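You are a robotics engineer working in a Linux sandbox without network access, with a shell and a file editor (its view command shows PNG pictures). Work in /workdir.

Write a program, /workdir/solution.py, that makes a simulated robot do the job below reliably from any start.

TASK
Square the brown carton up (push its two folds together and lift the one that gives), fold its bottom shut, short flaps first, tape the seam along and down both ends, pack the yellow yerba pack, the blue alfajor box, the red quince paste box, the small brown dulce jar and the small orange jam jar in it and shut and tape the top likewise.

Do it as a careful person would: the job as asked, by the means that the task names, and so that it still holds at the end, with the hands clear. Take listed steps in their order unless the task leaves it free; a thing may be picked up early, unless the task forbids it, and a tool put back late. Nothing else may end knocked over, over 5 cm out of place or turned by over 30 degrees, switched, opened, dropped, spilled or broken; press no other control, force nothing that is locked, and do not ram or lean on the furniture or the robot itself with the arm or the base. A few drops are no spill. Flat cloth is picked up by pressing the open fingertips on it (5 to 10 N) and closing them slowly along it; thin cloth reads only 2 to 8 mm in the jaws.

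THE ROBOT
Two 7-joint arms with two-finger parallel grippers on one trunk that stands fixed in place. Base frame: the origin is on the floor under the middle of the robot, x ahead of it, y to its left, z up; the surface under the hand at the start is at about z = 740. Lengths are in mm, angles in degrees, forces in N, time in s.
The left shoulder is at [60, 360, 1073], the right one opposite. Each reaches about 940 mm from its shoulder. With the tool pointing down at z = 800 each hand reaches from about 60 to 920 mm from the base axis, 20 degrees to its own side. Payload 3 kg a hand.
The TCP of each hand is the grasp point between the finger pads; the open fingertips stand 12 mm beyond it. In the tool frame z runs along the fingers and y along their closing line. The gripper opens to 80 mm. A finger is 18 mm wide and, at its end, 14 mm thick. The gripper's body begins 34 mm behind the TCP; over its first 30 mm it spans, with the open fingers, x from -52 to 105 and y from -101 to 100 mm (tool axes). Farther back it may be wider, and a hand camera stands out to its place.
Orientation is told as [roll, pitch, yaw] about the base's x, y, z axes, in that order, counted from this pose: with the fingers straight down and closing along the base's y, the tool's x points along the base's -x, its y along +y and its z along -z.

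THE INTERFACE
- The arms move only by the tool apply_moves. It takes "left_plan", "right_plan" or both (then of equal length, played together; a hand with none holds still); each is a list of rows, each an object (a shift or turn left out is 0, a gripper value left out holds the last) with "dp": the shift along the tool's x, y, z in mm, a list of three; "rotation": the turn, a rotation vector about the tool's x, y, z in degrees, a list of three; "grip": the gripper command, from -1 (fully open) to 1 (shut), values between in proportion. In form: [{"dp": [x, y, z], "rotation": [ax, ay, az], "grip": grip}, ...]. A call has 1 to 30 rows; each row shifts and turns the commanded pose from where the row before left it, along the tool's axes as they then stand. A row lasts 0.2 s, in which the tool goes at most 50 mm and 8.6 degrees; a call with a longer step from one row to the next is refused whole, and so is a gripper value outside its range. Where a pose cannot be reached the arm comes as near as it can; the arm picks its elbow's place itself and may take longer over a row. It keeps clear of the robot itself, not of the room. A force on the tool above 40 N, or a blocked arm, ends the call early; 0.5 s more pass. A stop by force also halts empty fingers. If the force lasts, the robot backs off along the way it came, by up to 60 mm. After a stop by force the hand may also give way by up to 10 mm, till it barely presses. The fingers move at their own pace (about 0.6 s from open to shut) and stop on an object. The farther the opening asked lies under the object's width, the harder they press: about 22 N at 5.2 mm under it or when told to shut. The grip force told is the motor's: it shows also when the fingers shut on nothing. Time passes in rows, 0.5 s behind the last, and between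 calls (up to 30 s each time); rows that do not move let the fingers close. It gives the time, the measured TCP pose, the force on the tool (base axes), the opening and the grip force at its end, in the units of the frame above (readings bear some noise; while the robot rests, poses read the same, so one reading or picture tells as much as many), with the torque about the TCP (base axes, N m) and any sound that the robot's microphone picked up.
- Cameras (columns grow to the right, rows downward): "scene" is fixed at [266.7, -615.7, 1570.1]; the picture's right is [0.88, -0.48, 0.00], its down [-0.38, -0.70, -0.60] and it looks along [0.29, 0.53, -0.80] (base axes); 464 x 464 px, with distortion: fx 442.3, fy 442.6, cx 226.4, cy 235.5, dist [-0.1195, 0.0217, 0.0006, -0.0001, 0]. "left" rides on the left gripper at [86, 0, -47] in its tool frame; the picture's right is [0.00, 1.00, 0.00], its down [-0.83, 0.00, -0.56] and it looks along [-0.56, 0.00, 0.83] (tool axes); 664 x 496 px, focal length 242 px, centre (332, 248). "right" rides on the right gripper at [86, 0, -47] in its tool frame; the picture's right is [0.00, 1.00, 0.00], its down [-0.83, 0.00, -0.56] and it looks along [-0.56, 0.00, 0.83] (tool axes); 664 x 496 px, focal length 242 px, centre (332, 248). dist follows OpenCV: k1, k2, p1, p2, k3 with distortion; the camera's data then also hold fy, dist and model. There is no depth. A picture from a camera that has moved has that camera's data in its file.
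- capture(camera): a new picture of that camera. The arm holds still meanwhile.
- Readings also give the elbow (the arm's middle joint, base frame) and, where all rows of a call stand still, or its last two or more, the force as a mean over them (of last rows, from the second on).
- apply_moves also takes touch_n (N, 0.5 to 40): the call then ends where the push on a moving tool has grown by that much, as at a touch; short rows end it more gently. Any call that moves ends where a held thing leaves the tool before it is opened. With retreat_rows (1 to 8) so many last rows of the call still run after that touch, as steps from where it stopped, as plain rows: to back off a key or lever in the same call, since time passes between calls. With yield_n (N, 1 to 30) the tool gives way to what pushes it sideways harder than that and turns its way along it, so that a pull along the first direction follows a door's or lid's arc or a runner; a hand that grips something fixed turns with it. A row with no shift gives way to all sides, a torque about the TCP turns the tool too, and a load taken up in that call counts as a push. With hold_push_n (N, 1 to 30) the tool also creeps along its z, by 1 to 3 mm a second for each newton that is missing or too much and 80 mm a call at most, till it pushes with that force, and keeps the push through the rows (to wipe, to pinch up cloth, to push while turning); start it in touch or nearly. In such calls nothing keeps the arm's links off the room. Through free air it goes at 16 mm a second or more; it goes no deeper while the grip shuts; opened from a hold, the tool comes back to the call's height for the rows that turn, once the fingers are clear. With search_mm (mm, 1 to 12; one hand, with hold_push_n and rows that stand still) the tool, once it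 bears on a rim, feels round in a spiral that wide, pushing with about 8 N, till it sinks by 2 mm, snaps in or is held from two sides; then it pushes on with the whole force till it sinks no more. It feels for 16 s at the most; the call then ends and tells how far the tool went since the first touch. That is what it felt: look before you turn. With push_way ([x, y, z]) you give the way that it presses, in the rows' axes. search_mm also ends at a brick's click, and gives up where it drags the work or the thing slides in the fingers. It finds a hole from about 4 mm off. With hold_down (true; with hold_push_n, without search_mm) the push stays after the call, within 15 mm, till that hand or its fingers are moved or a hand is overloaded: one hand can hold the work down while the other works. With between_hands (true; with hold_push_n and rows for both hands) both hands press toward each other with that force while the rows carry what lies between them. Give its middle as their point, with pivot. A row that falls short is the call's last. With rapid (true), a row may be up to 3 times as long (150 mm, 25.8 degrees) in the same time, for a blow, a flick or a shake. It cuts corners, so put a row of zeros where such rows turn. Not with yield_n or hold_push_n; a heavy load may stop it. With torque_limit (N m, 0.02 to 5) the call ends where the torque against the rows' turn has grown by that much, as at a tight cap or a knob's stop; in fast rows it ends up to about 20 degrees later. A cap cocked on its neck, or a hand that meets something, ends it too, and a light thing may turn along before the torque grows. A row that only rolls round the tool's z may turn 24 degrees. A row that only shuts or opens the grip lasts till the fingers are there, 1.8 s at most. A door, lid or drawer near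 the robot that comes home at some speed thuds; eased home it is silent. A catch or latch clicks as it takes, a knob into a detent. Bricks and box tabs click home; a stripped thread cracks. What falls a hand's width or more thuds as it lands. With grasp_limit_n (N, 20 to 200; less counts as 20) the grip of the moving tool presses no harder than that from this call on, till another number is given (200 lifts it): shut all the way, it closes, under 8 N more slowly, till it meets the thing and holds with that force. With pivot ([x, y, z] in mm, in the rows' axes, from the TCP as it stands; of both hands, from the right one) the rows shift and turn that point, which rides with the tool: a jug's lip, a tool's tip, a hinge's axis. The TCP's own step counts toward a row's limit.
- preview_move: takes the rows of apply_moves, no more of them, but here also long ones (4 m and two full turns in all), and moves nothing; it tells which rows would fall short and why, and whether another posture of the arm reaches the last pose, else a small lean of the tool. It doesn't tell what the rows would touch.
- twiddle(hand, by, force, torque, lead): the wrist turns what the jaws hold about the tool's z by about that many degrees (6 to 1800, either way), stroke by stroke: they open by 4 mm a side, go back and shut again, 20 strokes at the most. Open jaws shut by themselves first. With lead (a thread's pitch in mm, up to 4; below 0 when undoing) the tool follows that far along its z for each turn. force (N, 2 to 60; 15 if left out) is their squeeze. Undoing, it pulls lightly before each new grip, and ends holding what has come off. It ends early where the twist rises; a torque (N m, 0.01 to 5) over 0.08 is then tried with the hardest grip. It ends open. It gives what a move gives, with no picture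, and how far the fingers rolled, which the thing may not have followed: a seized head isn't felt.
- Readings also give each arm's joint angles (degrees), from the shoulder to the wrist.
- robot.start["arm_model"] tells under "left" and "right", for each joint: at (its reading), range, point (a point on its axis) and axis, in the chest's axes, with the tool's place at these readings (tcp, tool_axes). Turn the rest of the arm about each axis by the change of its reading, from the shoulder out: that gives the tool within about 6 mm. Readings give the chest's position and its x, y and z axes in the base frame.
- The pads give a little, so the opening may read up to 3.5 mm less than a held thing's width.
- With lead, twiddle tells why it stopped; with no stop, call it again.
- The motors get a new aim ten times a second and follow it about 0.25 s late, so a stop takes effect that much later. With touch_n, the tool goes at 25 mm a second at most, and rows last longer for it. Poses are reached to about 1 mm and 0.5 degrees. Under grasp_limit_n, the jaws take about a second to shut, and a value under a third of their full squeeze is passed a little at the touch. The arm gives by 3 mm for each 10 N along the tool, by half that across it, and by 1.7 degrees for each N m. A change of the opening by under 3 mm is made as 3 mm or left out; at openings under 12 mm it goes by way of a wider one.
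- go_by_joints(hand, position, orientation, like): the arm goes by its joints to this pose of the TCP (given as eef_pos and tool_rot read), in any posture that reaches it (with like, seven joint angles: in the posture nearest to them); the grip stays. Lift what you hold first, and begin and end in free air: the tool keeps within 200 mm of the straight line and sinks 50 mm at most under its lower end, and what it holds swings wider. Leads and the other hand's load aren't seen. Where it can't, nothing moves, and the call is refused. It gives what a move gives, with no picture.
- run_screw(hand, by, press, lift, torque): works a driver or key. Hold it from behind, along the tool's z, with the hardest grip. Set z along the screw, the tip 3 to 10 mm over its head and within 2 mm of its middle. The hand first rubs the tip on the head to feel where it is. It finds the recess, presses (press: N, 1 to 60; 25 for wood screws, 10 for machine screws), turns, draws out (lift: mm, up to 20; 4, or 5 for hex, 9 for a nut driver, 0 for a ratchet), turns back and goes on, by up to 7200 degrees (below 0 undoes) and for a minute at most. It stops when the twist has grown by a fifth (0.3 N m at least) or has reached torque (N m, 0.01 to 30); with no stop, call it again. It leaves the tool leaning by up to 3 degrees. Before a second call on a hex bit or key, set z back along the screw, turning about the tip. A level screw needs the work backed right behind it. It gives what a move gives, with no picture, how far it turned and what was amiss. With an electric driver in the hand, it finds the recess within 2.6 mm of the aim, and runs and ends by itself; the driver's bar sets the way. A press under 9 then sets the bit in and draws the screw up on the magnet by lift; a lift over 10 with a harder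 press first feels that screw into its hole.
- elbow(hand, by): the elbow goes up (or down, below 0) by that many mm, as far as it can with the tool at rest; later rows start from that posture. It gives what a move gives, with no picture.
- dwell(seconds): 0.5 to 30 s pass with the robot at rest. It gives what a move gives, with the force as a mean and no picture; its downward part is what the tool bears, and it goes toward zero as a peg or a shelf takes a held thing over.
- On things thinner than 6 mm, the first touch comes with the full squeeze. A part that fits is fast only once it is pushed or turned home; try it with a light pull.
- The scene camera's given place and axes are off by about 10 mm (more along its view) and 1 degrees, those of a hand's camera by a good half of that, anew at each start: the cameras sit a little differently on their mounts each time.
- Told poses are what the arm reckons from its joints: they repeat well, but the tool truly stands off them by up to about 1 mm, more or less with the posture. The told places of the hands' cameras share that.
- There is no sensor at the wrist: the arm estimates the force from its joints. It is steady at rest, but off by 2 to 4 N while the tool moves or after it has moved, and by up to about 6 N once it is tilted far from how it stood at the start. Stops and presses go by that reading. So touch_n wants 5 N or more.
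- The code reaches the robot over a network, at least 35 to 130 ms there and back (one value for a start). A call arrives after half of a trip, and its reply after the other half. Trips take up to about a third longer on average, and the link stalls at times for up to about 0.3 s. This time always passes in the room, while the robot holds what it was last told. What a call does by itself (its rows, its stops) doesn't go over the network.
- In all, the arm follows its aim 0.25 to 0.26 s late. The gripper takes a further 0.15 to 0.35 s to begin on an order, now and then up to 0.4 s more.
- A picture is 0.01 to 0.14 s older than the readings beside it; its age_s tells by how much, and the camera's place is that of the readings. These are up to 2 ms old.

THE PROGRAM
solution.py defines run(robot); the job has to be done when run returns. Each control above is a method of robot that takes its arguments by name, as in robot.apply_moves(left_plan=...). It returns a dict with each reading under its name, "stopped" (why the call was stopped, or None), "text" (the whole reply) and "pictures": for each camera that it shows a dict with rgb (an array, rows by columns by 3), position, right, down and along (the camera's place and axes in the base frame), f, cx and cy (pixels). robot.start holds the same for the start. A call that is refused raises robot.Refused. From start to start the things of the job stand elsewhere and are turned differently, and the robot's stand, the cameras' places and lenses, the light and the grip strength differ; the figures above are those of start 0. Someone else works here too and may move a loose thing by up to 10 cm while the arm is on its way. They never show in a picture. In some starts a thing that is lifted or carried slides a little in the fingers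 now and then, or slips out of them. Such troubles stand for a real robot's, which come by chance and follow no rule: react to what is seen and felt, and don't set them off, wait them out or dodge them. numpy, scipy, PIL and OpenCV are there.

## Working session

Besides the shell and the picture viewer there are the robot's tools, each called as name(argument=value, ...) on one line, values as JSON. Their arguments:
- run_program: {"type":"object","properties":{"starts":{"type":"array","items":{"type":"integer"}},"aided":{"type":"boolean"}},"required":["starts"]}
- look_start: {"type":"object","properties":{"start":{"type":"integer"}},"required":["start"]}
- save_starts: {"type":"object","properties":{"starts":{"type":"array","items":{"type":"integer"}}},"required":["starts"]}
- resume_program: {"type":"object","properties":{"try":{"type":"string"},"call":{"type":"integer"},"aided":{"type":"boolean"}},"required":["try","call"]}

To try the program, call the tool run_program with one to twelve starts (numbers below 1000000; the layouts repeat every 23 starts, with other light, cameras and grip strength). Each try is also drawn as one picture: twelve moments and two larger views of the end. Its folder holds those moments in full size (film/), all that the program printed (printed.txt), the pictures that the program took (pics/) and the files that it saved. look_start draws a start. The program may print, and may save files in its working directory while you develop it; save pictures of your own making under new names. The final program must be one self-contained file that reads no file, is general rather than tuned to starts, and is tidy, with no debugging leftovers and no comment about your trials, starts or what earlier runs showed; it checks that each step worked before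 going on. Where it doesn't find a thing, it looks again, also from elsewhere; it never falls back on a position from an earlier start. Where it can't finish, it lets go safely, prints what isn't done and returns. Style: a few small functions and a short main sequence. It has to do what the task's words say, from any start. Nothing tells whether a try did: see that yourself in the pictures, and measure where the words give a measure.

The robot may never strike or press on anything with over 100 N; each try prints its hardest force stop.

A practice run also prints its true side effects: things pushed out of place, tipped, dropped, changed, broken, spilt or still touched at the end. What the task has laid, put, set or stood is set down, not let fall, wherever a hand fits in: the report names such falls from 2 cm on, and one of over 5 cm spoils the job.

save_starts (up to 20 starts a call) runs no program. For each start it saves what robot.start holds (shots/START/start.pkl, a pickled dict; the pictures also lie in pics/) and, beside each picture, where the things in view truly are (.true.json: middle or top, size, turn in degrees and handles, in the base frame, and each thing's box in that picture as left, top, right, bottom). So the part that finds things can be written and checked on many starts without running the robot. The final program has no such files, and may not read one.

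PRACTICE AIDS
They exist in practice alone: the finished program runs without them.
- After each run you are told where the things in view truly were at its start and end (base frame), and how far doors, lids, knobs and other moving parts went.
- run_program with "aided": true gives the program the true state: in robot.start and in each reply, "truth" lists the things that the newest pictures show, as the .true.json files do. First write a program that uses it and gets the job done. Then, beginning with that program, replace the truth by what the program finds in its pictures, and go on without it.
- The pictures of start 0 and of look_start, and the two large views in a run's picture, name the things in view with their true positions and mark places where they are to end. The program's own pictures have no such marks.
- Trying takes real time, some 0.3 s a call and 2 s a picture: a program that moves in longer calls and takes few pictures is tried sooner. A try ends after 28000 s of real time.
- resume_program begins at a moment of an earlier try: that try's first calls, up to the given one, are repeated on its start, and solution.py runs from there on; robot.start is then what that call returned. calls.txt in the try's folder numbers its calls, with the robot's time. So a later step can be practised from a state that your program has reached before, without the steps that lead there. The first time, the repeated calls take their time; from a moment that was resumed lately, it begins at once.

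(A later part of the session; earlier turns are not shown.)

View /workdir/dev/a.png

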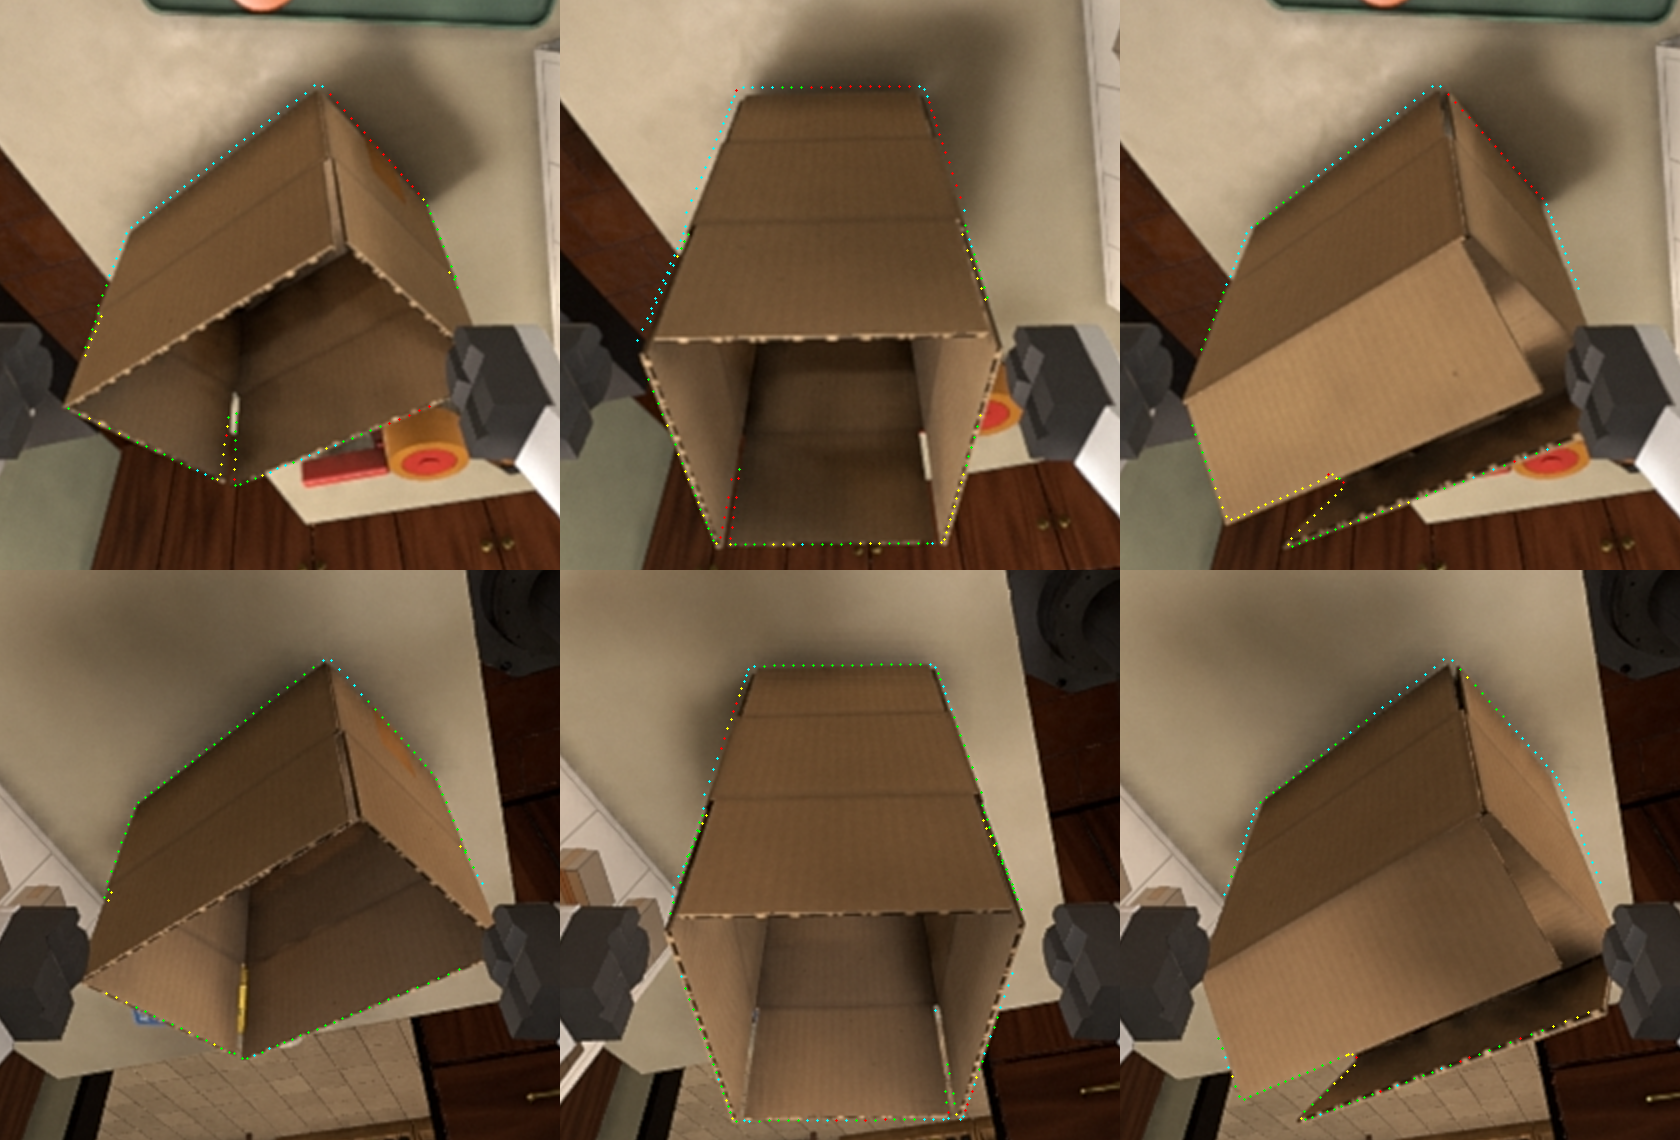

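```bash
cd /workdir; ls; wc -l dev/src/*.py; cat dev/b.sh; cat dev/src/a_base.py
```

```text
__pycache__
dev
pics
runs
shots
solution.py
start0
  333 dev/src/a_base.py
  209 dev/src/b_cam.py
   62 dev/src/c_things.py
  130 dev/src/d_scene.py
  189 dev/src/e_plans.py
  259 dev/src/f_steps.py
   83 dev/src/x_dev.py
 1265 total
#!/bin/bash
# b.sh [run step [last]] : dev build, optionally resuming
cd /workdir/dev/src; cat a_base.py b_cam.py c_things.py d_scene.py e_plans.py f_steps.py x_dev.py > /workdir/solution.py
if [ -n "$1" ] && [ "$1" != "-" ]; then f=$(ls -d /workdir/runs/$1*)/state$2.pkl; echo "RESUME = '$(base64 -w0 $f)'" >> /workdir/solution.py; python3 -c "import pickle;print('$(basename $(dirname $f))','call',pickle.load(open('$f','rb'))['n'])"; fi
if [ -n "$3" ]; then echo "LAST = $3" >> /workdir/solution.py; fi
python3 -c "compile(open('/workdir/solution.py').read(),'s','exec')"
import cv2
import numpy as np
from scipy.optimize import least_squares
from scipy.spatial.transform import Rotation

HANDS = ('left', 'right')


class Trouble(Exception):
    """A step did not work."""


# ---------------------------------------------------------------- poses (4 x 4, mm and degrees)

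def shift(x=0.0, y=0.0, z=0.0):
    pose = np.eye(4)
    pose[:3, 3] = x, y, z
    return pose


def spin(vector):
    pose = np.eye(4)
    pose[:3, :3] = Rotation.from_rotvec(vector, degrees=True).as_matrix()
    return pose


def rx(a): return spin([a, 0, 0])
def ry(a): return spin([0, a, 0])
def rz(a): return spin([0, 0, a])
def sin(a): return np.sin(np.radians(a))
def cos(a): return np.cos(np.radians(a))
def inv(pose): return np.linalg.inv(pose)
def norm(v): return np.linalg.norm(v, axis=-1)
def unit(v): return v / norm(v)[..., None]
def dot(a, b): return (a * b).sum(-1)
def wrap(a, period=360): return (a + period / 2) % period - period / 2
def heading(pose): return np.degrees(np.arctan2(pose[1, 0], pose[0, 0]))
def rotvec(pose): return Rotation.from_matrix(pose[:3, :3]).as_rotvec(degrees=True)
def apply(pose, points): return np.asarray(points, float) @ pose[:3, :3].T + pose[:3, 3]
def place(x, y, z, yaw): return shift(x, y, z) @ rz(yaw)
def raised(pose, height): return shift(0, 0, height) @ pose
def apart(a, b): return norm(a[:3, 3] - b[:3, 3]) + 2 * norm(rotvec(inv(a) @ b))


DOWN = ry(180)                      # fingers down, closing along y, camera towards -x
MIRROR = np.diag([1.0, -1.0, 1.0, 1.0])


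def blend(a, b, f):
    pose = a @ spin(f * rotvec(inv(a) @ b))
    pose[:3, 3] = a[:3, 3] + f * (b[:3, 3] - a[:3, 3])
    return pose


def refine(plan, step, turn):
    """Splits the legs of a plan {hand: poses} evenly, for all its hands alike."""
    out = {hand: [poses[0]] for hand, poses in plan.items()}
    for k in range(1, len(next(iter(plan.values())))):
        legs = [inv(poses[k - 1]) @ poses[k] for poses in plan.values()]
        n = int(max(max(norm(leg[:3, 3]) / step, norm(rotvec(leg)) / turn) for leg in legs)) + 1
        for hand, poses in plan.items():
            out[hand] += [blend(poses[k - 1], poses[k], i / n) for i in range(1, n + 1)]
    return out


def pair(frames, poses):
    """The left hand takes these poses in these frames, the right one their mirror images."""
    frames = frames if isinstance(frames, list) else [frames] * len(poses)
    return {'left': [f @ p for f, p in zip(frames, poses)],
            'right': [f @ MIRROR @ p @ MIRROR for f, p in zip(frames, poses)]}


def part(plan, start, stop=None):
    return {hand: poses[start:stop] for hand, poses in plan.items()}


def at(frame, strokes):
    """Puts strokes, which are pairs of a step length and a plan, into a frame."""
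    return [(step, {hand: [frame @ pose for pose in poses] for hand, poses in plan.items()}) for step, plan in strokes]


def joined(strokes):
    plan = {hand: [pose for _, plan in strokes for pose in plan.get(hand, ())] for hand in HANDS}
    return {hand: poses for hand, poses in plan.items() if poses}


# ---------------------------------------------------------------- the arms

SHOULDER = np.array([60.0, -360.0, 1073.0])         # of the right arm; the left is its mirror image
LOW = np.array([-164, -99, -164, 6, -164, -33, -209.0])
HIGH = np.array([164, 99, 164, 174, 164, 179, 119.0])
HAND_BALLS = np.array([[0, y, z, 24] for y in (-78, -39, 0, 39, 78) for z in (-57, -85)]
                      + [[0, y, -8, 18] for y in (-40, 0, 40)]
                      + [[86, 0, -70, 21], [50, 0, -88, 14], [-35, 0, -62, 18], [44, -44, -125, 30],
                         [0, 0, -135, 45], [0, 0, -170, 46], [0, 0, -207, 50]], float)


def sided(hand, pose):
    return MIRROR @ pose @ MIRROR if hand == 'left' else pose


def links(hand, q):
    """Elbows, wrists and tool poses for rows of joint angles."""
    def turned(axes, angles): return Rotation.from_euler(axes, angles, degrees=True).as_matrix()
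    upper = turned('ZYZ', q[:, :3])
    elbow = SHOULDER + upper @ [82.5, 0, 316]
    fore = upper @ turned('Y', q[:, 3:4])
    wrist = elbow + fore @ [-82.5, 0, 384]
    head = fore @ turned('ZY', q[:, 4:6])
    tool = np.tile(np.eye(4), (len(q), 1, 1))
    tool[:, :3, :3], tool[:, :3, 3] = head @ turned('Z', q[:, 6:]), wrist + head @ [-88, 0, 207]
    side = [1, -1, 1] if hand == 'left' else 1
    return elbow * side, wrist * side, sided(hand, tool)


def postures(hand, pose):
    """The joint angles that reach a pose, for many values of the last joint."""
    def angle(a, b, axis): return np.degrees(np.arctan2(dot(np.cross(a, b), axis), dot(a, b)))
    x, y, z, p = sided(hand, pose)[:3].T
    q7 = np.arange(LOW[6] + 1, HIGH[6], 4.0)
    offset = np.outer(cos(q7), x) - np.outer(sin(q7), y)
    a6 = np.cross(z, offset)
    reach = p - 207 * z + 88 * offset - SHOULDER
    r, upper, fore = norm(reach), np.hypot(316, 82.5), np.hypot(384, 82.5)
    bend1, bend2 = np.arctan2(82.5, 316), np.arctan2(82.5, 384)
    found = []
    with np.errstate(invalid='ignore'):
        q4 = 180 + np.degrees(bend1 + bend2 - np.arccos((upper ** 2 + fore ** 2 - r ** 2) / (2 * upper * fore)))
        along = unit(reach - a6 * dot(reach, a6)[:, None])
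        c = np.cos(np.arccos((fore ** 2 + r ** 2 - upper ** 2) / (2 * fore * r)) + bend2) * r / dot(reach, along)
        for sign in (1, -1):
            a5 = along * c[:, None] + sign * np.cross(a6, along) * np.sqrt(1 - c * c)[:, None]
            a4 = unit(np.cross(reach, a5))
            a3 = a5 * cos(q4)[:, None] - np.cross(a4, a5) * sin(q4)[:, None]
            for front in (1, -1):
                q1 = np.degrees(np.arctan2(front * a3[:, 1], front * a3[:, 0]))
                a2 = np.column_stack([-sin(q1), cos(q1), 0 * q1])
                found.append(np.column_stack([q1, front * np.degrees(np.arccos(a3[:, 2])), angle(a2, a4, a3), q4,
                                              angle(a4, a6, a5), angle(a5, z[None], a6), q7]))
        q = np.vstack(found)
        return q[((q > LOW) & (q < HIGH)).all(1) & (np.abs(q[:, 0]) < 115)]


def balls(hand, q, load=()):
    """Balls that cover an arm, its hand and the load: centres (rows of q, balls, 3) and radii."""
    elbow, wrist, tool = links(hand, q)
    local = np.vstack([HAND_BALLS, *load])
    on_hand = np.einsum('nij,bj->nbi', tool[:, :3, :3], local[:, :3]) + tool[:, None, :3, 3]
    on_arm = np.stack([wrist + (elbow - wrist) * f for f in np.linspace(0, 1, 6)], 1)
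    return np.concatenate([on_hand, on_arm], 1), np.concatenate([local[:, 3], np.full(6, 70.0)])


def block(pose, xs, ys, zs, pad=0):
    """An obstacle: a box in the given frame, padded all round."""
    low, high = np.array([xs, ys, zs], float).T
    return inv(pose @ shift(*(low + high) / 2)), (high - low) / 2, pad


def clearance(points, radii, blocks):
    """The least gap between each row of balls and the obstacles."""
    gap = np.full(points.shape[:-2], 1e3)
    for to_local, half, pad in blocks:
        d = np.abs(apply(to_local, points)) - half
        gap = np.minimum(gap, (norm(np.maximum(d, 0)) + np.minimum(d.max(-1), 0) - radii - pad).min(-1))
    return gap


BODY = [block(np.eye(4), (-200, 130), (-250, 250), (0, 1100)), block(np.eye(4), (-200, 140), (-450, 450), (0, 950)),
        *(block(np.eye(4), (60, 60), (y, y), (740, 1073), 120) for y in (-360, 360))]


def best_chain(hand, poses, blocks, near=None):
    """The postures along a path that keep farthest from joint limits and obstacles: (margin, postures)."""
    rows = []
    for pose in refine({hand: poses}, 90, 15)[hand]:
        q = postures(hand, pose)
        if not len(q):
            return -99, None
        points, radii = balls(hand, q)
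        arm = clearance(points[:, -6:], radii[-6:], blocks + BODY)
        merit = np.minimum.reduce([np.minimum(q - LOW, HIGH - q).min(1), q[:, 3] - 35, arm, (points[:, -1, 2] - 1000) / 4])
        state = np.column_stack([q[:, 3:], points[:, -1] / 4])
        cost = 0.02 * np.abs(q[:, :3]).sum(1) + (1400 - points[:, -1, 2]) / 60 - 0.1 * merit
        if rows:
            _, last, last_merit, last_cost, _ = rows[-1]
            jump = np.abs(state[:, None] - last[None]).max(2)
            through = np.where(jump < 30, np.minimum(last_merit[None], merit[:, None]), -99)
            total = last_cost[None] + cost[:, None] + 0.1 * jump
            back = (np.minimum(through, 18) - 0.04 * total).argmax(1)
            merit, cost = through[np.arange(len(q)), back], total[np.arange(len(q)), back]
        else:
            back = np.zeros(len(q), int)
            cost = cost + (0 if near is None else 0.2 * np.abs(q - near).max(1))
        rows.append((q, state, merit, cost, back))
    k = (np.minimum(rows[-1][2], 18) - 0.04 * rows[-1][3]).argmax()
    margin, chain = rows[-1][2][k], []
    for q, _, _, _, back in rows[::-1]:
        chain.insert(0, q[k])
        k = back[k]
    return margin, np.array(chain)


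def swept(poses, local):
    """The balls that ride with a frame, at all of its poses."""
    return np.vstack([np.column_stack([apply(pose, local[:, :3]), local[:, 3]]) for pose in poses])


def least_gap(spheres, blocks):
    return clearance(spheres[:, :3], spheres[:, 3], blocks)


class Rig:
    """The robot: readings, straight moves and planned travel."""

    def __init__(self, robot):
        self.robot = robot
        self.load = {hand: () for hand in HANDS}
        self.read(robot.start)
        self.aim = dict(self.pose)

    def read(self, reply):
        self.reply = reply
        self.pose = {hand: shift(*reply[hand + '_eef_pos']) @ rz(yaw) @ ry(pitch) @ rx(roll) @ DOWN
                     for hand in HANDS for roll, pitch, yaw in [reply[hand + '_tool_rot']]}
        self.q, self.force, self.opening = ({hand: np.array(reply[f'{hand}_{key}'], float) for hand in HANDS}
                                            for key in ('joint angles', 'wrist_force', 'opening'))
        return reply

    def move(self, plan, step=40, **options):
        """Follows {hand: poses} in straight legs. Returns what was heard; a touch (touch_n) ends it early."""
        path = refine({hand: [self.aim[hand], *poses] for hand, poses in plan.items()}, step, np.clip(step / 4, 2, 7))
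        heard = ''
        for k in range(0, len(next(iter(path.values()))) - 1, 30):
            rows = {}
            for hand, poses in part(path, k, k + 31).items():
                legs = [inv(a) @ b for a, b in zip(poses, poses[1:])]
                rows[hand + '_plan'] = [{'dp': leg[:3, 3].tolist(), 'rotation': rotvec(leg).tolist()} for leg in legs]
                self.aim[hand] = poses[-1]
            reply = self.read(self.robot.apply_moves(**rows, **options))
            heard += ''.join(line for line in reply['text'].splitlines() if line.startswith('heard'))
            errors = [inv(self.aim[hand]) @ self.pose[hand] for hand in plan]
            if reply['stopped'] or any(norm(e[:3, 3]) > 18 or norm(rotvec(e)) > 8 for e in errors):
                self.aim.update({hand: self.pose[hand] for hand in plan})
                if 'touch_n' in options and reply['stopped']:
                    break
                raise Trouble(reply['stopped'] or 'an arm fell short of its aim')
        return heard

    def follow(self, strokes):
        return ''.join(self.move(plan, step) for step, plan in strokes)

    def nudge(self, hands, offset, **options):
        """Shifts hands along the base's axes."""
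        return self.move({hand: [shift(*offset) @ self.aim[hand]] for hand in hands}, **options)

    def grip(self, hands, opening, limit=200):
        rows = {hand + '_plan': [{'grip': float(np.clip(1 - opening / 40, -1, 1))}] for hand in hands}
        self.read(self.robot.apply_moves(**rows, grasp_limit_n=limit))

    def rest(self, seconds):
        self.read(self.robot.dwell(seconds=seconds))

    def gaps(self, hand, q, blocks):
        """The least gaps to the obstacles and to the other arm, for rows of joint angles."""
        other = HANDS[hand == 'left']
        points, radii = balls(hand, q, self.load[hand])
        others, sizes = balls(other, self.q[other][None], self.load[other])
        upper = np.linspace(sided(other, shift(*SHOULDER))[:3, 3], others[0, -1], 5)
        between = norm(points[:, :, None] - np.vstack([others[0], upper])) - radii[:, None] - np.append(sizes, [75] * 5)
        return clearance(points, radii, blocks + BODY), between.min((1, 2))

    def route(self, hand, goal, blocks, distance):
        """Joint angles along a free way to the goal, if there is one: two trees grow towards each other."""
        start, rng = self.q[hand], np.random.default_rng(distance)
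        ends = list(zip((start, goal), *self.gaps(hand, np.array([start, goal]), blocks)))

        def advance(a, b):
            way = np.linspace(a, b, int(np.abs(b - a).max() / 2.5) + 2)
            need = np.min([np.array(gaps)[:, None] - 3 + np.abs(way - end).max(1) / 2 for end, *gaps in ends], 0)
            free = (np.array(self.gaps(hand, way, blocks)) > np.minimum(need, [[35], [distance]])).all(0)
            return b if free.all() else way[max(free.argmin() - 2, 0)]

        trees = [[start]], [[goal]]
        for attempt in range(1500):
            target = start + (goal - start) * rng.random() + rng.normal(0, min(attempt, 10 + attempt / 20), 7)
            target = np.clip(target, LOW + 8, HIGH - 8)
            for tree in trees[::-1] if attempt % 2 else trees:
                path = tree[norm(np.array([p[-1] for p in tree]) - target).argmin()]
                target = advance(path[-1], target)
                tree.append(path + [target])
            if norm(trees[0][-1][-1] - trees[1][-1][-1]) == 0:
                stops, way = trees[0][-1][1:] + trees[1][-1][-2::-1], [start]
                while stops:
                    k = max([0] + [k for k, stop in enumerate(stops) if advance(way[-1], stop) is stop])
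                    way += list(np.linspace(way[-1], stops[k], int(np.abs(stops[k] - way[-1]).max() / 35) + 2)[1:])
                    stops = stops[k + 1:]
                return way[1:]
        return []

    def travel(self, hand, poses, blocks, work=None):
        """Goes round the obstacles to the first pose, in a posture from which the others can be followed."""
        outward = np.array([0, 40 if hand == 'left' else -40, 15])
        for distance in (70, 95, 120):
            for _ in range(4):
                if self.gaps(hand, self.q[hand][None], [])[1] < distance:
                    self.nudge([hand], outward)
            for k in range(7):
                margin, chain = best_chain(hand, [shift(*k * outward) @ poses[0], *poses],
                                           blocks if work is None else work, self.q[hand])
                if margin < -5:
                    raise Trouble(f'a place is out of the {hand} arm\'s reach')
                if self.gaps(hand, chain[:1], [])[1] > distance:
                    break
            way = self.route(hand, chain[0], blocks, distance)
            if way and all(self.hop(hand, q) for q in way):
                return self.move({hand: poses[:1]})
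        raise Trouble(f'the {hand} arm finds no free way')

    def hop(self, hand, q):
        pose = links(hand, q[None])[2][0]
        r = (pose @ DOWN)[:3, :3]
        yaw = np.degrees(np.arctan2(r[1, 0], r[0, 0]))
        r = rz(-yaw)[:3, :3] @ r
        angles = [np.degrees(np.arctan2(-r[1, 2], r[1, 1])), np.degrees(np.arctan2(-r[2, 0], r[0, 0])), yaw]
        try:
            reply = self.read(self.robot.go_by_joints(hand=hand, position=pose[:3, 3].tolist(),
                                                      orientation=[float(a) for a in angles], like=q.tolist()))
        except self.robot.Refused:
            return False
        self.aim[hand] = self.pose[hand] if reply['stopped'] else pose
        if reply['stopped']:
            raise Trouble(reply['stopped'])
        return True
```

```bash
cd /workdir; cat dev/src/b_cam.py dev/src/c_things.py
```

```text
# ---------------------------------------------------------------- pictures

TABLE = 740.0
UNSEEN = 0.4                        # the likeness given to what a picture does not show
# hue, saturation and least brightness, once the table's colour is balanced
COLOURS = {'card': (25, 39, 0.39, 1.1, 0.12), 'tape': (23, 37, 0.65, 1.1, 0.15), 'red': (-15, 14, 0.35, 1.1, 0.12),
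           'orange': (16, 28, 0.55, 1.1, 0.38), 'yellow': (41, 75, 0.45, 1.1, 0.12), 'green': (72, 160, 0.1, 0.6, 0.08),
           'blue': (185, 240, 0.14, 1.1, 0.1), 'white': (-999, 999, -1, 0.225, 0.45), 'pale': (20, 90, -1, 0.6, 0.35)}


def box(xs, ys, zs):
    return np.array([(x, y, z) for x in xs for y in ys for z in zs], float)


def drum(x, y, radius, zs):
    return np.array([(x + radius * cos(a), y + radius * sin(a), z) for a in range(0, 360, 15) for z in zs])


def pick(image, spots, outside=UNSEEN):
    """The image's values at these pixel positions."""
    flat = spots.reshape(-1, 2).astype(np.float32)
    rows = np.resize(flat, (len(flat) // 1000 + 1, 1000, 2))
    values = cv2.remap(image, rows, None, cv2.INTER_LINEAR, borderValue=outside)
    return values.reshape(-1, *image.shape[2:])[:len(flat)].reshape(spots.shape[:-1] + image.shape[2:])


class Camera:
    """What is known about a hand camera: the error of its mount and its colour balance."""

    def __init__(self):
        self.mount, self.gain = np.eye(4), np.ones(3)


class View:
    """A picture from a hand camera."""

    def __init__(self, camera, picture):
        self.camera, self.rgb = camera, np.asarray(picture['rgb'], np.uint8)
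        self.focal, self.centre = picture['f'], np.array([picture['cx'], picture['cy']]) - 0.5
        self.told = shift(*picture['position'])
        self.told[:3, :3] = np.column_stack([picture['right'], picture['down'], picture['along']])
        self.smooth = cv2.GaussianBlur(self.rgb.astype(np.float32) / 255, (0, 0), 0.8)
        self.robot = self.hidden = np.zeros(self.rgb.shape[:2], np.uint8)

    @property
    def pose(self):
        return self.told @ self.camera.mount

    def project(self, points):
        pose = self.pose
        p = (points - pose[:3, 3]) @ pose[:3, :3]
        return self.centre + self.focal * p[..., :2] / np.maximum(p[..., 2:], 5)

    def cover(self, parts):
        """The pixels that these convex parts cover."""
        mask = np.zeros_like(self.hidden)
        for points in parts:
            cv2.fillConvexPoly(mask, cv2.convexHull((8 * self.project(points)).clip(-1e5, 1e5).astype(np.int32)), 1, shift=3)
        return mask

    def mask_robot(self, parts, spheres):
        self.robot = self.hidden = self.cover(parts)
        for (*centre, radius), depth in zip(spheres, apply(inv(self.pose), spheres[:, :3])[:, 2]):
            if depth > 1.2 * radius:
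                size = self.focal * radius * norm(centre - self.pose[:3, 3]) / depth ** 2
                cv2.circle(self.robot, self.project(np.array(centre)).astype(int).tolist(), int(size), 1, -1)

    def likeness(self, colour):
        """How much each pixel has this colour, from 0 to 1."""
        hue, saturation, value = cv2.split(cv2.cvtColor(self.smooth * self.camera.gain.astype(np.float32), cv2.COLOR_RGB2HSV))
        hue, (h0, h1, s0, s1, v0) = wrap(hue - 120) + 120, COLOURS[colour]
        margin = np.minimum.reduce([(hue - h0) / 4, (h1 - hue) / 4, (saturation - s0) / 0.06, (s1 - saturation) / 0.06,
                                    (value - v0) / 0.08])
        return np.where(self.hidden, UNSEEN, np.clip(0.5 + margin, 0, 1)).astype(np.float32)

    def features(self):
        keys, codes = cv2.SIFT_create(1500, contrastThreshold=0.015, enable_precise_upscale=True).detectAndCompute(
            cv2.cvtColor(self.rgb, cv2.COLOR_RGB2GRAY), 1 - self.hidden)
        spots = (np.array([k.pt for k in keys]) - self.centre) / self.focal
        return np.column_stack([spots, np.ones(len(spots))]), np.sqrt(codes / codes.sum(1, keepdims=True))


def ray_miss(a, rays_a, b, rays_b):
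    """By how much (about pixels) the rays of two cameras miss each other."""
    between = inv(a) @ b
    essential = np.cross(between[:3, 3], between[:3, :3].T).T
    line_a, line_b = rays_b @ essential.T, rays_a @ essential
    return 240 * dot(rays_a, line_a) / np.hypot(norm(line_a[..., :2]), norm(line_b[..., :2]))


def calibrate(views, cameras):
    """Finds how the cameras really sit, from spots that the views share, and balances their colours on the table."""
    def residuals(x):
        for camera, error in zip(cameras, x.reshape(-1, 6)):
            camera.mount = shift(*error[:3]) @ spin(error[3:] / 10)
        return np.concatenate([ray_miss(a.pose, p, b.pose, q) for a, p, b, q in matches] + [x / 15])

    found, x = [view.features() for view in views], np.zeros(6 * len(cameras))
    for gate, scale in ((14, 2), (4, 0.7), (1.5, 0.4)):
        matches = []
        for i, j in zip(*np.triu_indices(len(views), 1)):
            (p, codes_p), (q, codes_q) = found[i], found[j]
            unlike = np.sqrt(np.maximum(2 - 2 * codes_p @ codes_q.T, 0))
            unlike[np.abs(ray_miss(views[i].pose, p[:, None], views[j].pose, q[None])) > gate] = 2
            best, (first, second) = unlike.argmin(1), np.partition(unlike, 1, 1)[:, :2].T
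            good = (first < 0.45) & (first < 0.75 * second) & (unlike.argmin(0)[best] == np.arange(len(p)))
            matches.append((views[i], p[good], views[j], q[best[good]]))
        x = least_squares(residuals, x, loss='cauchy', f_scale=scale).x
    residuals(x)
    top = box(range(300, 1000, 10), range(-750, 350, 10), [TABLE])
    for camera in cameras:
        rgb = np.vstack([pick(view.smooth, view.project(top), 0) for view in views if view.camera is camera])
        rgb = rgb[(rgb.min(1) > 0.25) & (rgb.max(1) < 0.94)]
        tint = rgb / rgb[:, 1:2]
        camera.gain = [1.1, 1, 0.8] / np.median(tint[(np.abs(tint - [1.1, 1, 0.8]) < 0.1).all(1)], 0)


def search(views, maps, parts, starts):
    """The place (x, y, yaw) near one of the starts where the parts cover most of their colour, and their rims least."""
    def merit(places):
        turned = (points[:, 0] + 1j * points[:, 1]) * np.exp(1j * np.radians(places[..., 2:]))
        turned += places[..., :1] + 1j * places[..., 1:2]
        placed = np.stack(np.broadcast_arrays(turned.real, turned.imag, points[:, 2] + TABLE), -1)
        return sum(pick(likeness, view.project(placed)) for view, likeness in zip(views, maps)) @ weights

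    rng, inner, outer = np.random.default_rng(0), [], []
    for points in parts:
        middle, (a, b) = points.mean(0), rng.choice(points, (2, 120 // len(parts)))
        inner += list(middle + 0.9 * (a + (b - a) * rng.random((len(a), 1)) - middle))
        upper = points[points[:, 2] >= middle[2]]
        outer += list(upper + 9 * unit((upper - middle) * [1, 1, 0]))
    points = np.array(inner + outer)
    weights = np.array([1 / len(inner)] * len(inner) + [-0.3 / len(outer)] * len(outer))
    best = starts[np.argsort(-merit(starts))[:24]]
    for size in 0.7 ** np.arange(9):
        trials = best[:, None] + size * rng.normal(0, (25, 25, 15), (len(best), 24, 3)) * (np.arange(24) > 0)[:, None]
        best = trials[np.arange(len(best)), merit(trials).argmax(1)]
    return best[merit(best).argmax()]


def outline(view, likeness, parts, reach):
    """Spots along the parts' outline: their two corners, share and normal, and where the picture has that edge."""
    rows, first = [], 0
    for points in parts:
        uv = view.project(points)
        hull = cv2.convexHull(uv.astype(np.float32), returnPoints=False).ravel()
        for i, j in zip(hull, np.roll(hull, -1)):
            n = min(int(norm(uv[j] - uv[i]) / 5) + 1, 40)
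            rows += [(first + i, first + j, (k + 0.5) / n) for k in range(n) if norm(uv[j] - uv[i]) > 0.5]
        first += len(points)
    (i, j), share, corners = np.array(rows)[:, :2].T.astype(int), np.array(rows)[:, 2:], np.vstack(parts)
    spots = view.project(corners[i] + (corners[j] - corners[i]) * share)
    normal = unit(view.project(corners[j]) - view.project(corners[i]))[:, ::-1] * [1, -1]
    steps = np.arange(-reach - 2, reach + 2.1, 0.25)
    line = spots[:, None] + steps[:, None] * normal[:, None]
    free = (pick(view.cover(parts), spots + 3 * normal, 1) == 0) & (pick(view.hidden, line, 1).max(1) == 0)
    colour, rgb = pick(likeness, line), pick(view.smooth, line)
    drop = colour[:, :-16] - colour[:, 16:]
    best = (drop * norm(rgb[:, 11:-5] - rgb[:, 5:-11])).argmax(1)
    offset = np.where(drop[np.arange(len(best)), best] > 0.35, steps[best + 8], np.nan)
    return [a[free] for a in (i, j, share, normal, dot(spots, normal) + offset)]


def fit(views, maps, model, state):
    """Fits a model's place (x, y, yaw) and shape to its outline. Also gives the share of the outline that agrees."""
    def parts(x): return [apply(place(*x[:2], TABLE, x[2]), points) for points in model(*x[3:])]

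    def misses(x):
        corners = np.vstack(parts(x))
        return np.concatenate([dot(view.project(corners[i] + (corners[j] - corners[i]) * share), normal) - edge
                               for view, (i, j, share, normal, edge) in zip(views, outlines)])

    for reach, scale in ((12, 3), (8, 1.5), (4, 0.8), (3, 0.6)):
        outlines, start = [outline(view, likeness, parts(state), reach) for view, likeness in zip(views, maps)], state
        state = least_squares(lambda x: np.append(np.nan_to_num(misses(x)), (x - start) / 8), start, loss='cauchy', f_scale=scale).x
    return state, (np.abs(misses(state)) < 2).sum() / max(len(misses(state)), 30)


def unfold(views, maps, model, pose, shape):
    """The angles of a model's hinged parts at which it covers most of its colour."""
    def merit(angles):
        parts = [apply(pose, points) for points in model(*angles)]
        return sum((likeness[view.cover(parts) > 0] - 0.5).sum() for view, likeness in zip(views, maps))

    for k in range(len(shape)):
        trials = [np.array(shape) + change * np.eye(len(shape))[k] for change in range(-120, 121, 10)]
        shape = max(trials, key=lambda angles: merit(angles) - 3 * abs(angles[k] - shape[k]))
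    return shape


def locate(views, colour, model, guess, shape, area=None, turn=90):
    """Finds a thing near the guessed pose or, given an area's (x, y), anywhere: pose, shape and how well it fits."""
    maps, parts, rng = [view.likeness(colour) for view in views], model(*shape), np.random.default_rng(0)
    if area is None:
        starts = [*guess[:2, 3], heading(guess)] + rng.normal(0, (20, 20, 8), (200, 3))
    else:
        middle = np.vstack(parts).mean(0)
        chance = sum(pick(likeness, view.project(np.insert(area, 2, TABLE + middle[2], 1))) for view, likeness in zip(views, maps))
        yaws = heading(guess) + rng.uniform(-turn, turn, 2500)
        spots = rng.choice(area, 2500, p=chance.astype(float) ** 6 / (chance.astype(float) ** 6).sum())
        starts = np.column_stack([spots - np.outer(cos(yaws), middle[:2]) - np.outer(sin(yaws), [-middle[1], middle[0]]), yaws])
    trials = [search(views, maps, parts, starts)] + [[*guess[:2, 3], heading(guess)]] * (area is None)
    state, quality = max((fit(views, maps, model, np.append(trial, shape)) for trial in trials), key=lambda found: found[1])
    if len(shape) and quality < 0.8:
        shape = unfold(views, maps, model, place(*state[:2], TABLE, state[2]), state[3:])
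        state, quality = max((state, quality), fit(views, maps, model, np.append(state[:3], shape)), key=lambda found: found[1])
    return place(*state[:2], TABLE, state[2]), state[3:], quality


# ---------------------------------------------------------------- the things, as convex parts above the table

GOODS = {'yerba pack': ('yellow', 115, 55, 60), 'alfajor box': ('blue', 110, 52, 52), 'quince box': ('red', 75, 32, 45),
         'dulce jar': ('white', 51, 51, 68), 'jam jar': ('orange', 51, 51, 68)}
TRAY_FLOOR = 5
BOTTOM_UP, UPRIGHT = 181, 101       # the height of the walls' upper edge


def tube_parts(angle):
    """The carton on a long wall, opened by the angle; y points to the fold that stays down, x to the top flaps."""
    def walls(half, inset):
        rise = shift(0, -160 * cos(angle), 160 * sin(angle))
        frames = ((shift(0, 120, 3.5) @ rx(180), 240), (shift(0, -120, 3.5) @ rx(180 - angle), 160),
                  (rise @ shift(0, -120, 3.5), 240), (rise @ shift(0, 120, 3.5) @ rx(-angle), 160))
        return np.vstack([apply(frame, box((-half, half), (inset, length - inset), (0, 3.5))) for frame, length in frames])
    return [walls(130.5, 3), walls(50.5, 0)]


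def standing(height):
    """The standing carton, x along it, by how far its upper flaps are folded in: left, right, far and near."""
    def parts(*angles):
        hinges = ((0, 81.75, 117, 2), (180, 81.75, 117, 2), (-90, 121.75, 77, -2), (90, 121.75, 77, -2))
        return [box((-123.5, 123.5), (-83.5, 83.5), (0, height))] + [
            apply(rz(yaw) @ shift(0, out, height + up) @ rx(angle), box((-half, half), (-1.75, 1.75), (0, 79)))
            for (yaw, out, half, up), angle in zip(hinges, angles)]
    return parts


class Thing:
    """Something on the table: its colour, the parts that have it, the boxes to keep clear of, and its last known place."""

    def __init__(self, name, colour, model, boxes=None, shape=(), turn=90):
        self.name, self.colour, self.model, self.fixed, self.shape, self.turn = name, colour, model, boxes, shape, turn
        self.pose = None

    def boxes(self):
        corners = np.vstack(self.model(*self.shape))
        local = self.fixed or [(np.eye(4), *zip(corners.min(0), corners.max(0)))]
        return [(self.pose @ frame, *spans) for frame, *spans in local]

    def middle(self):
        return np.mean([apply(frame, box(*spans)) for frame, *spans in self.boxes()], (0, 1))


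def good(name):
    colour, length, width, height = GOODS[name]
    top, spans = TRAY_FLOOR + height, ((-length / 2, length / 2), (-width / 2, width / 2))
    shown = drum(0, 0, width / 2, (top - 10, top)) if length == width else box(*spans, (TRAY_FLOOR, top))
    return Thing(name, colour, lambda: [shown], [(np.eye(4), *spans, (0, top))])


def inventory():
    return [Thing('carton', 'card', tube_parts, shape=(2,), turn=50),
            Thing('leaflet', 'white', lambda: [apply(ry(36), box((0, 2), (-210, 210), (0, 328)))],
                  [(ry(36), (0, 60), (-210, 210), (0, 328))], turn=20),
            Thing('tape gun', 'red', lambda: [box((-152, -23.8), (-27, -7), (16, 44)), drum(36.3, 9.3, 38, (53.4, 53.9))],
                  [(np.eye(4), (-153, -20), (-30, -4), (0, 45)), (np.eye(4), (-19, 89), (-45, 63), (0, 58)),
                   (np.eye(4), (80, 153), (-63, 10), (0, 58))]),
            *map(good, GOODS),
            Thing('tray', 'green', lambda: [np.vstack([drum(x, y, 15, (0, 12)) for x in (-85, 85) for y in (-135, 135)])])]
```

```bash
cd /workdir; cat dev/src/d_scene.py
```

```text
# ---------------------------------------------------------------- knowing where things are

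# places of the left and the right camera for looking round: x, y, z, yaw and pitch of the hand
LOOKOUTS = [((400, 200, 1250, 0, 15), (400, -300, 1250, 0, 15)), ((580, 20, 1200, 70, 0), (560, -600, 1200, 90, 10)),
            ((580, 200, 1170, 0, 15), (500, -600, 1170, 0, 15)), ((600, 400, 1200, -90, 10), (540, -130, 1200, -70, 0)),
            ((520, 100, 1180, -40, -10), (520, -400, 1180, 10, -12)), ((380, 180, 1130, -30, -10), (380, -330, 1130, 20, -10))]


class Scene:
    """The robot's idea of the table and of what is on it."""

    def __init__(self, rig):
        self.rig, self.cameras, self.edge = rig, {hand: Camera() for hand in HANDS}, 150
        self.things = {thing.name: thing for thing in inventory()}
        self.carton, self.gun = self.things['carton'], self.things['tape gun']

    def others(self, *left_out):
        return [thing for thing in self.things.values() if thing.pose is not None and thing not in left_out]

    def blocks(self, *left_out, table=True):
        top = [block(np.eye(4), (self.edge, 1400), (-1100, 600), (600, TABLE))]
        return top * table + [block(*extent) for thing in self.others(*left_out) for extent in thing.boxes()]

    def look(self, hand):
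        rig, other = self.rig, HANDS[hand == 'left']
        view = View(self.cameras[hand], rig.robot.capture(camera=hand)['pictures'][hand])
        gap = rig.opening[hand] / 2
        own = [np.vstack([box((-11, 11), side * (gap + np.array([-3, 17])), [14]),
                          box((-13, 15), side * (gap + np.array([-3, 30])), [-38])]) for side in (-1, 1)]
        centres, radii = balls(other, rig.q[other][None], rig.load[other])
        view.mask_robot([apply(rig.pose[hand], points) for points in own + [box((-20, 0), (-100, 100), (-36, -34))]],
                        np.column_stack([centres[0], radii + 6]))
        return view

    def look_round(self):
        views = []
        for places in LOOKOUTS:
            poses = [place(x, y, z, yaw) @ ry(pitch) @ DOWN @ shift(-86, 0, 47) for x, y, z, yaw, pitch in places]
            for hand, pose in zip(HANDS, poses):
                self.rig.travel(hand, [pose], self.blocks() + [block(np.eye(4), (250, 1400), (-1100, 600), (0, 960))] * (self.edge == 150))
            views += [self.look(hand) for hand in HANDS]
        return views

    def survey(self):
        self.rig.grip(HANDS, 80)
        views = self.look_round()
        calibrate(views, list(self.cameras.values()))
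        lines = box(range(120, 600, 2), range(-700, 300, 20), [TABLE]).reshape(240, -1, 3)
        pale = sum(pick(view.likeness('pale'), view.project(lines)) for view in views).mean(1)
        self.edge = 126 + 2 * int(np.argmax(pale[6:] - pale[:-6]))
        for thing in self.things.values():
            self.find(thing, views)

    def watch(self, thing, hands=HANDS, turn=0):
        """Pictures of a thing from above and from the side of each hand."""
        x, y, z = thing.middle()
        wide, height = thing is self.carton, max(2 * z - TABLE + 90, TABLE + 320)
        for hand in hands:
            yaw = {'left': -110, 'right': 70}[hand] * wide + turn
            poses = [place(x, y, height, yaw + aside) @ shift(-60 - 170 * wide - back) @ ry(-15 * wide) @ DOWN
                     for back in (0, 100) for aside in (0, 20, -20, 40, -40, 60, -60)]
            self.rig.grip([hand], 80)
            self.rig.travel(hand, [next((p for p in poses if best_chain(hand, [p], self.blocks())[0] > 12), poses[0])], self.blocks())
        return [self.look(hand) for hand in hands]

    def spot(self, thing, views, anywhere):
        """Fits a thing to the views, leaving out what other things hide."""
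        for view in views:
            def distance(item): return norm(item.middle() - view.pose[:3, 3])
            screens = [other for other in self.others(thing) if other.middle()[2] > TABLE + 12
                       and (anywhere or distance(other) < distance(thing))]
            view.hidden = view.robot | view.cover([apply(frame, box(*spans)) for other in screens for frame, *spans in other.boxes()])
        area = box(range(self.edge - 20, self.edge + 780, 6), range(-950, 450, 6), [0])[:, :2] if anywhere else None
        return locate(views, thing.colour, thing.model, np.eye(4) if thing.pose is None else thing.pose, thing.shape, area, thing.turn)

    def find(self, thing, views=None, hands=HANDS):
        """Brings a thing's place and shape up to date, looking again from elsewhere if need be. Returns the views."""
        for attempt in range(4):
            if attempt or not views:
                views = self.look_round() if thing.pose is None or attempt == 3 else self.watch(thing, hands, (0, 30, -30)[attempt])
            found = [] if thing.pose is None else [self.spot(thing, views, False)]
            if not found or found[0][2] < 0.6:
                found.append(self.spot(thing, views, True))
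            pose, shape, quality = max(found, key=lambda result: result[2])
            if quality > (0.25 if thing.name == 'leaflet' else 0.45):
                thing.pose, thing.shape = pose, shape
                return views
        raise Trouble(f'the {thing.name} is not to be found')

    def expect(self, pose=None, model=None, shape=None):
        """Looks for the carton as a step should have left it. Returns the views."""
        carton = self.carton
        carton.pose = carton.pose if pose is None else pose
        carton.model, carton.shape = model or carton.model, carton.shape if shape is None else shape
        return self.find(carton)

    def approach(self, strokes, opening, *touched):
        """Takes the hands round everything to where the strokes begin."""
        for hand, poses in joined(strokes).items():
            if opening is not None:
                self.rig.grip([hand], opening)
            self.rig.travel(hand, poses, self.blocks(), self.blocks(*touched))

    def choose_site(self, places, costs, tasks, spheres, slide=None):
        """The best of the places (x, y, yaw) for tasks made in the carton's frame: clear of all things, and in reach."""
        def margins(site):
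            if slide is not None:
                gaps = [least_gap(swept([blend(self.carton.pose, site, f)], slide), things) for f in np.linspace(0, 1, 9)]
                yield 30 + 3 * (min(gaps) - min(gaps[0], 10))
            for k, (hand, poses) in enumerate(list(ways)):
                ways.insert(0, ways.pop(k))
                yield 1.5 * best_chain(hand, [site @ pose for pose in poses], everything)[0] + 3

        things, everything = self.blocks(self.carton, table=False), self.blocks(self.carton)
        ways = [way for strokes in tasks for way in joined(strokes).items()]
        spheres = np.vstack([spheres] + [swept(poses, HAND_BALLS) for _, poses in ways])
        sites = [place(x, y, TABLE, yaw) for x, y, yaw in places]
        hopes = np.array([min(least_gap(swept([site], spheres), things), 30) for site in sites]) - costs
        best, chosen = -999, None
        for k in np.argsort(-hopes):
            value = hopes[k]
            for margin in margins(sites[k]) if value > best else ():
                value = min(value, margin - costs[k])
                if value <= best:
                    break
            if value > best:
                best, chosen = value, sites[k]
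        return chosen
```

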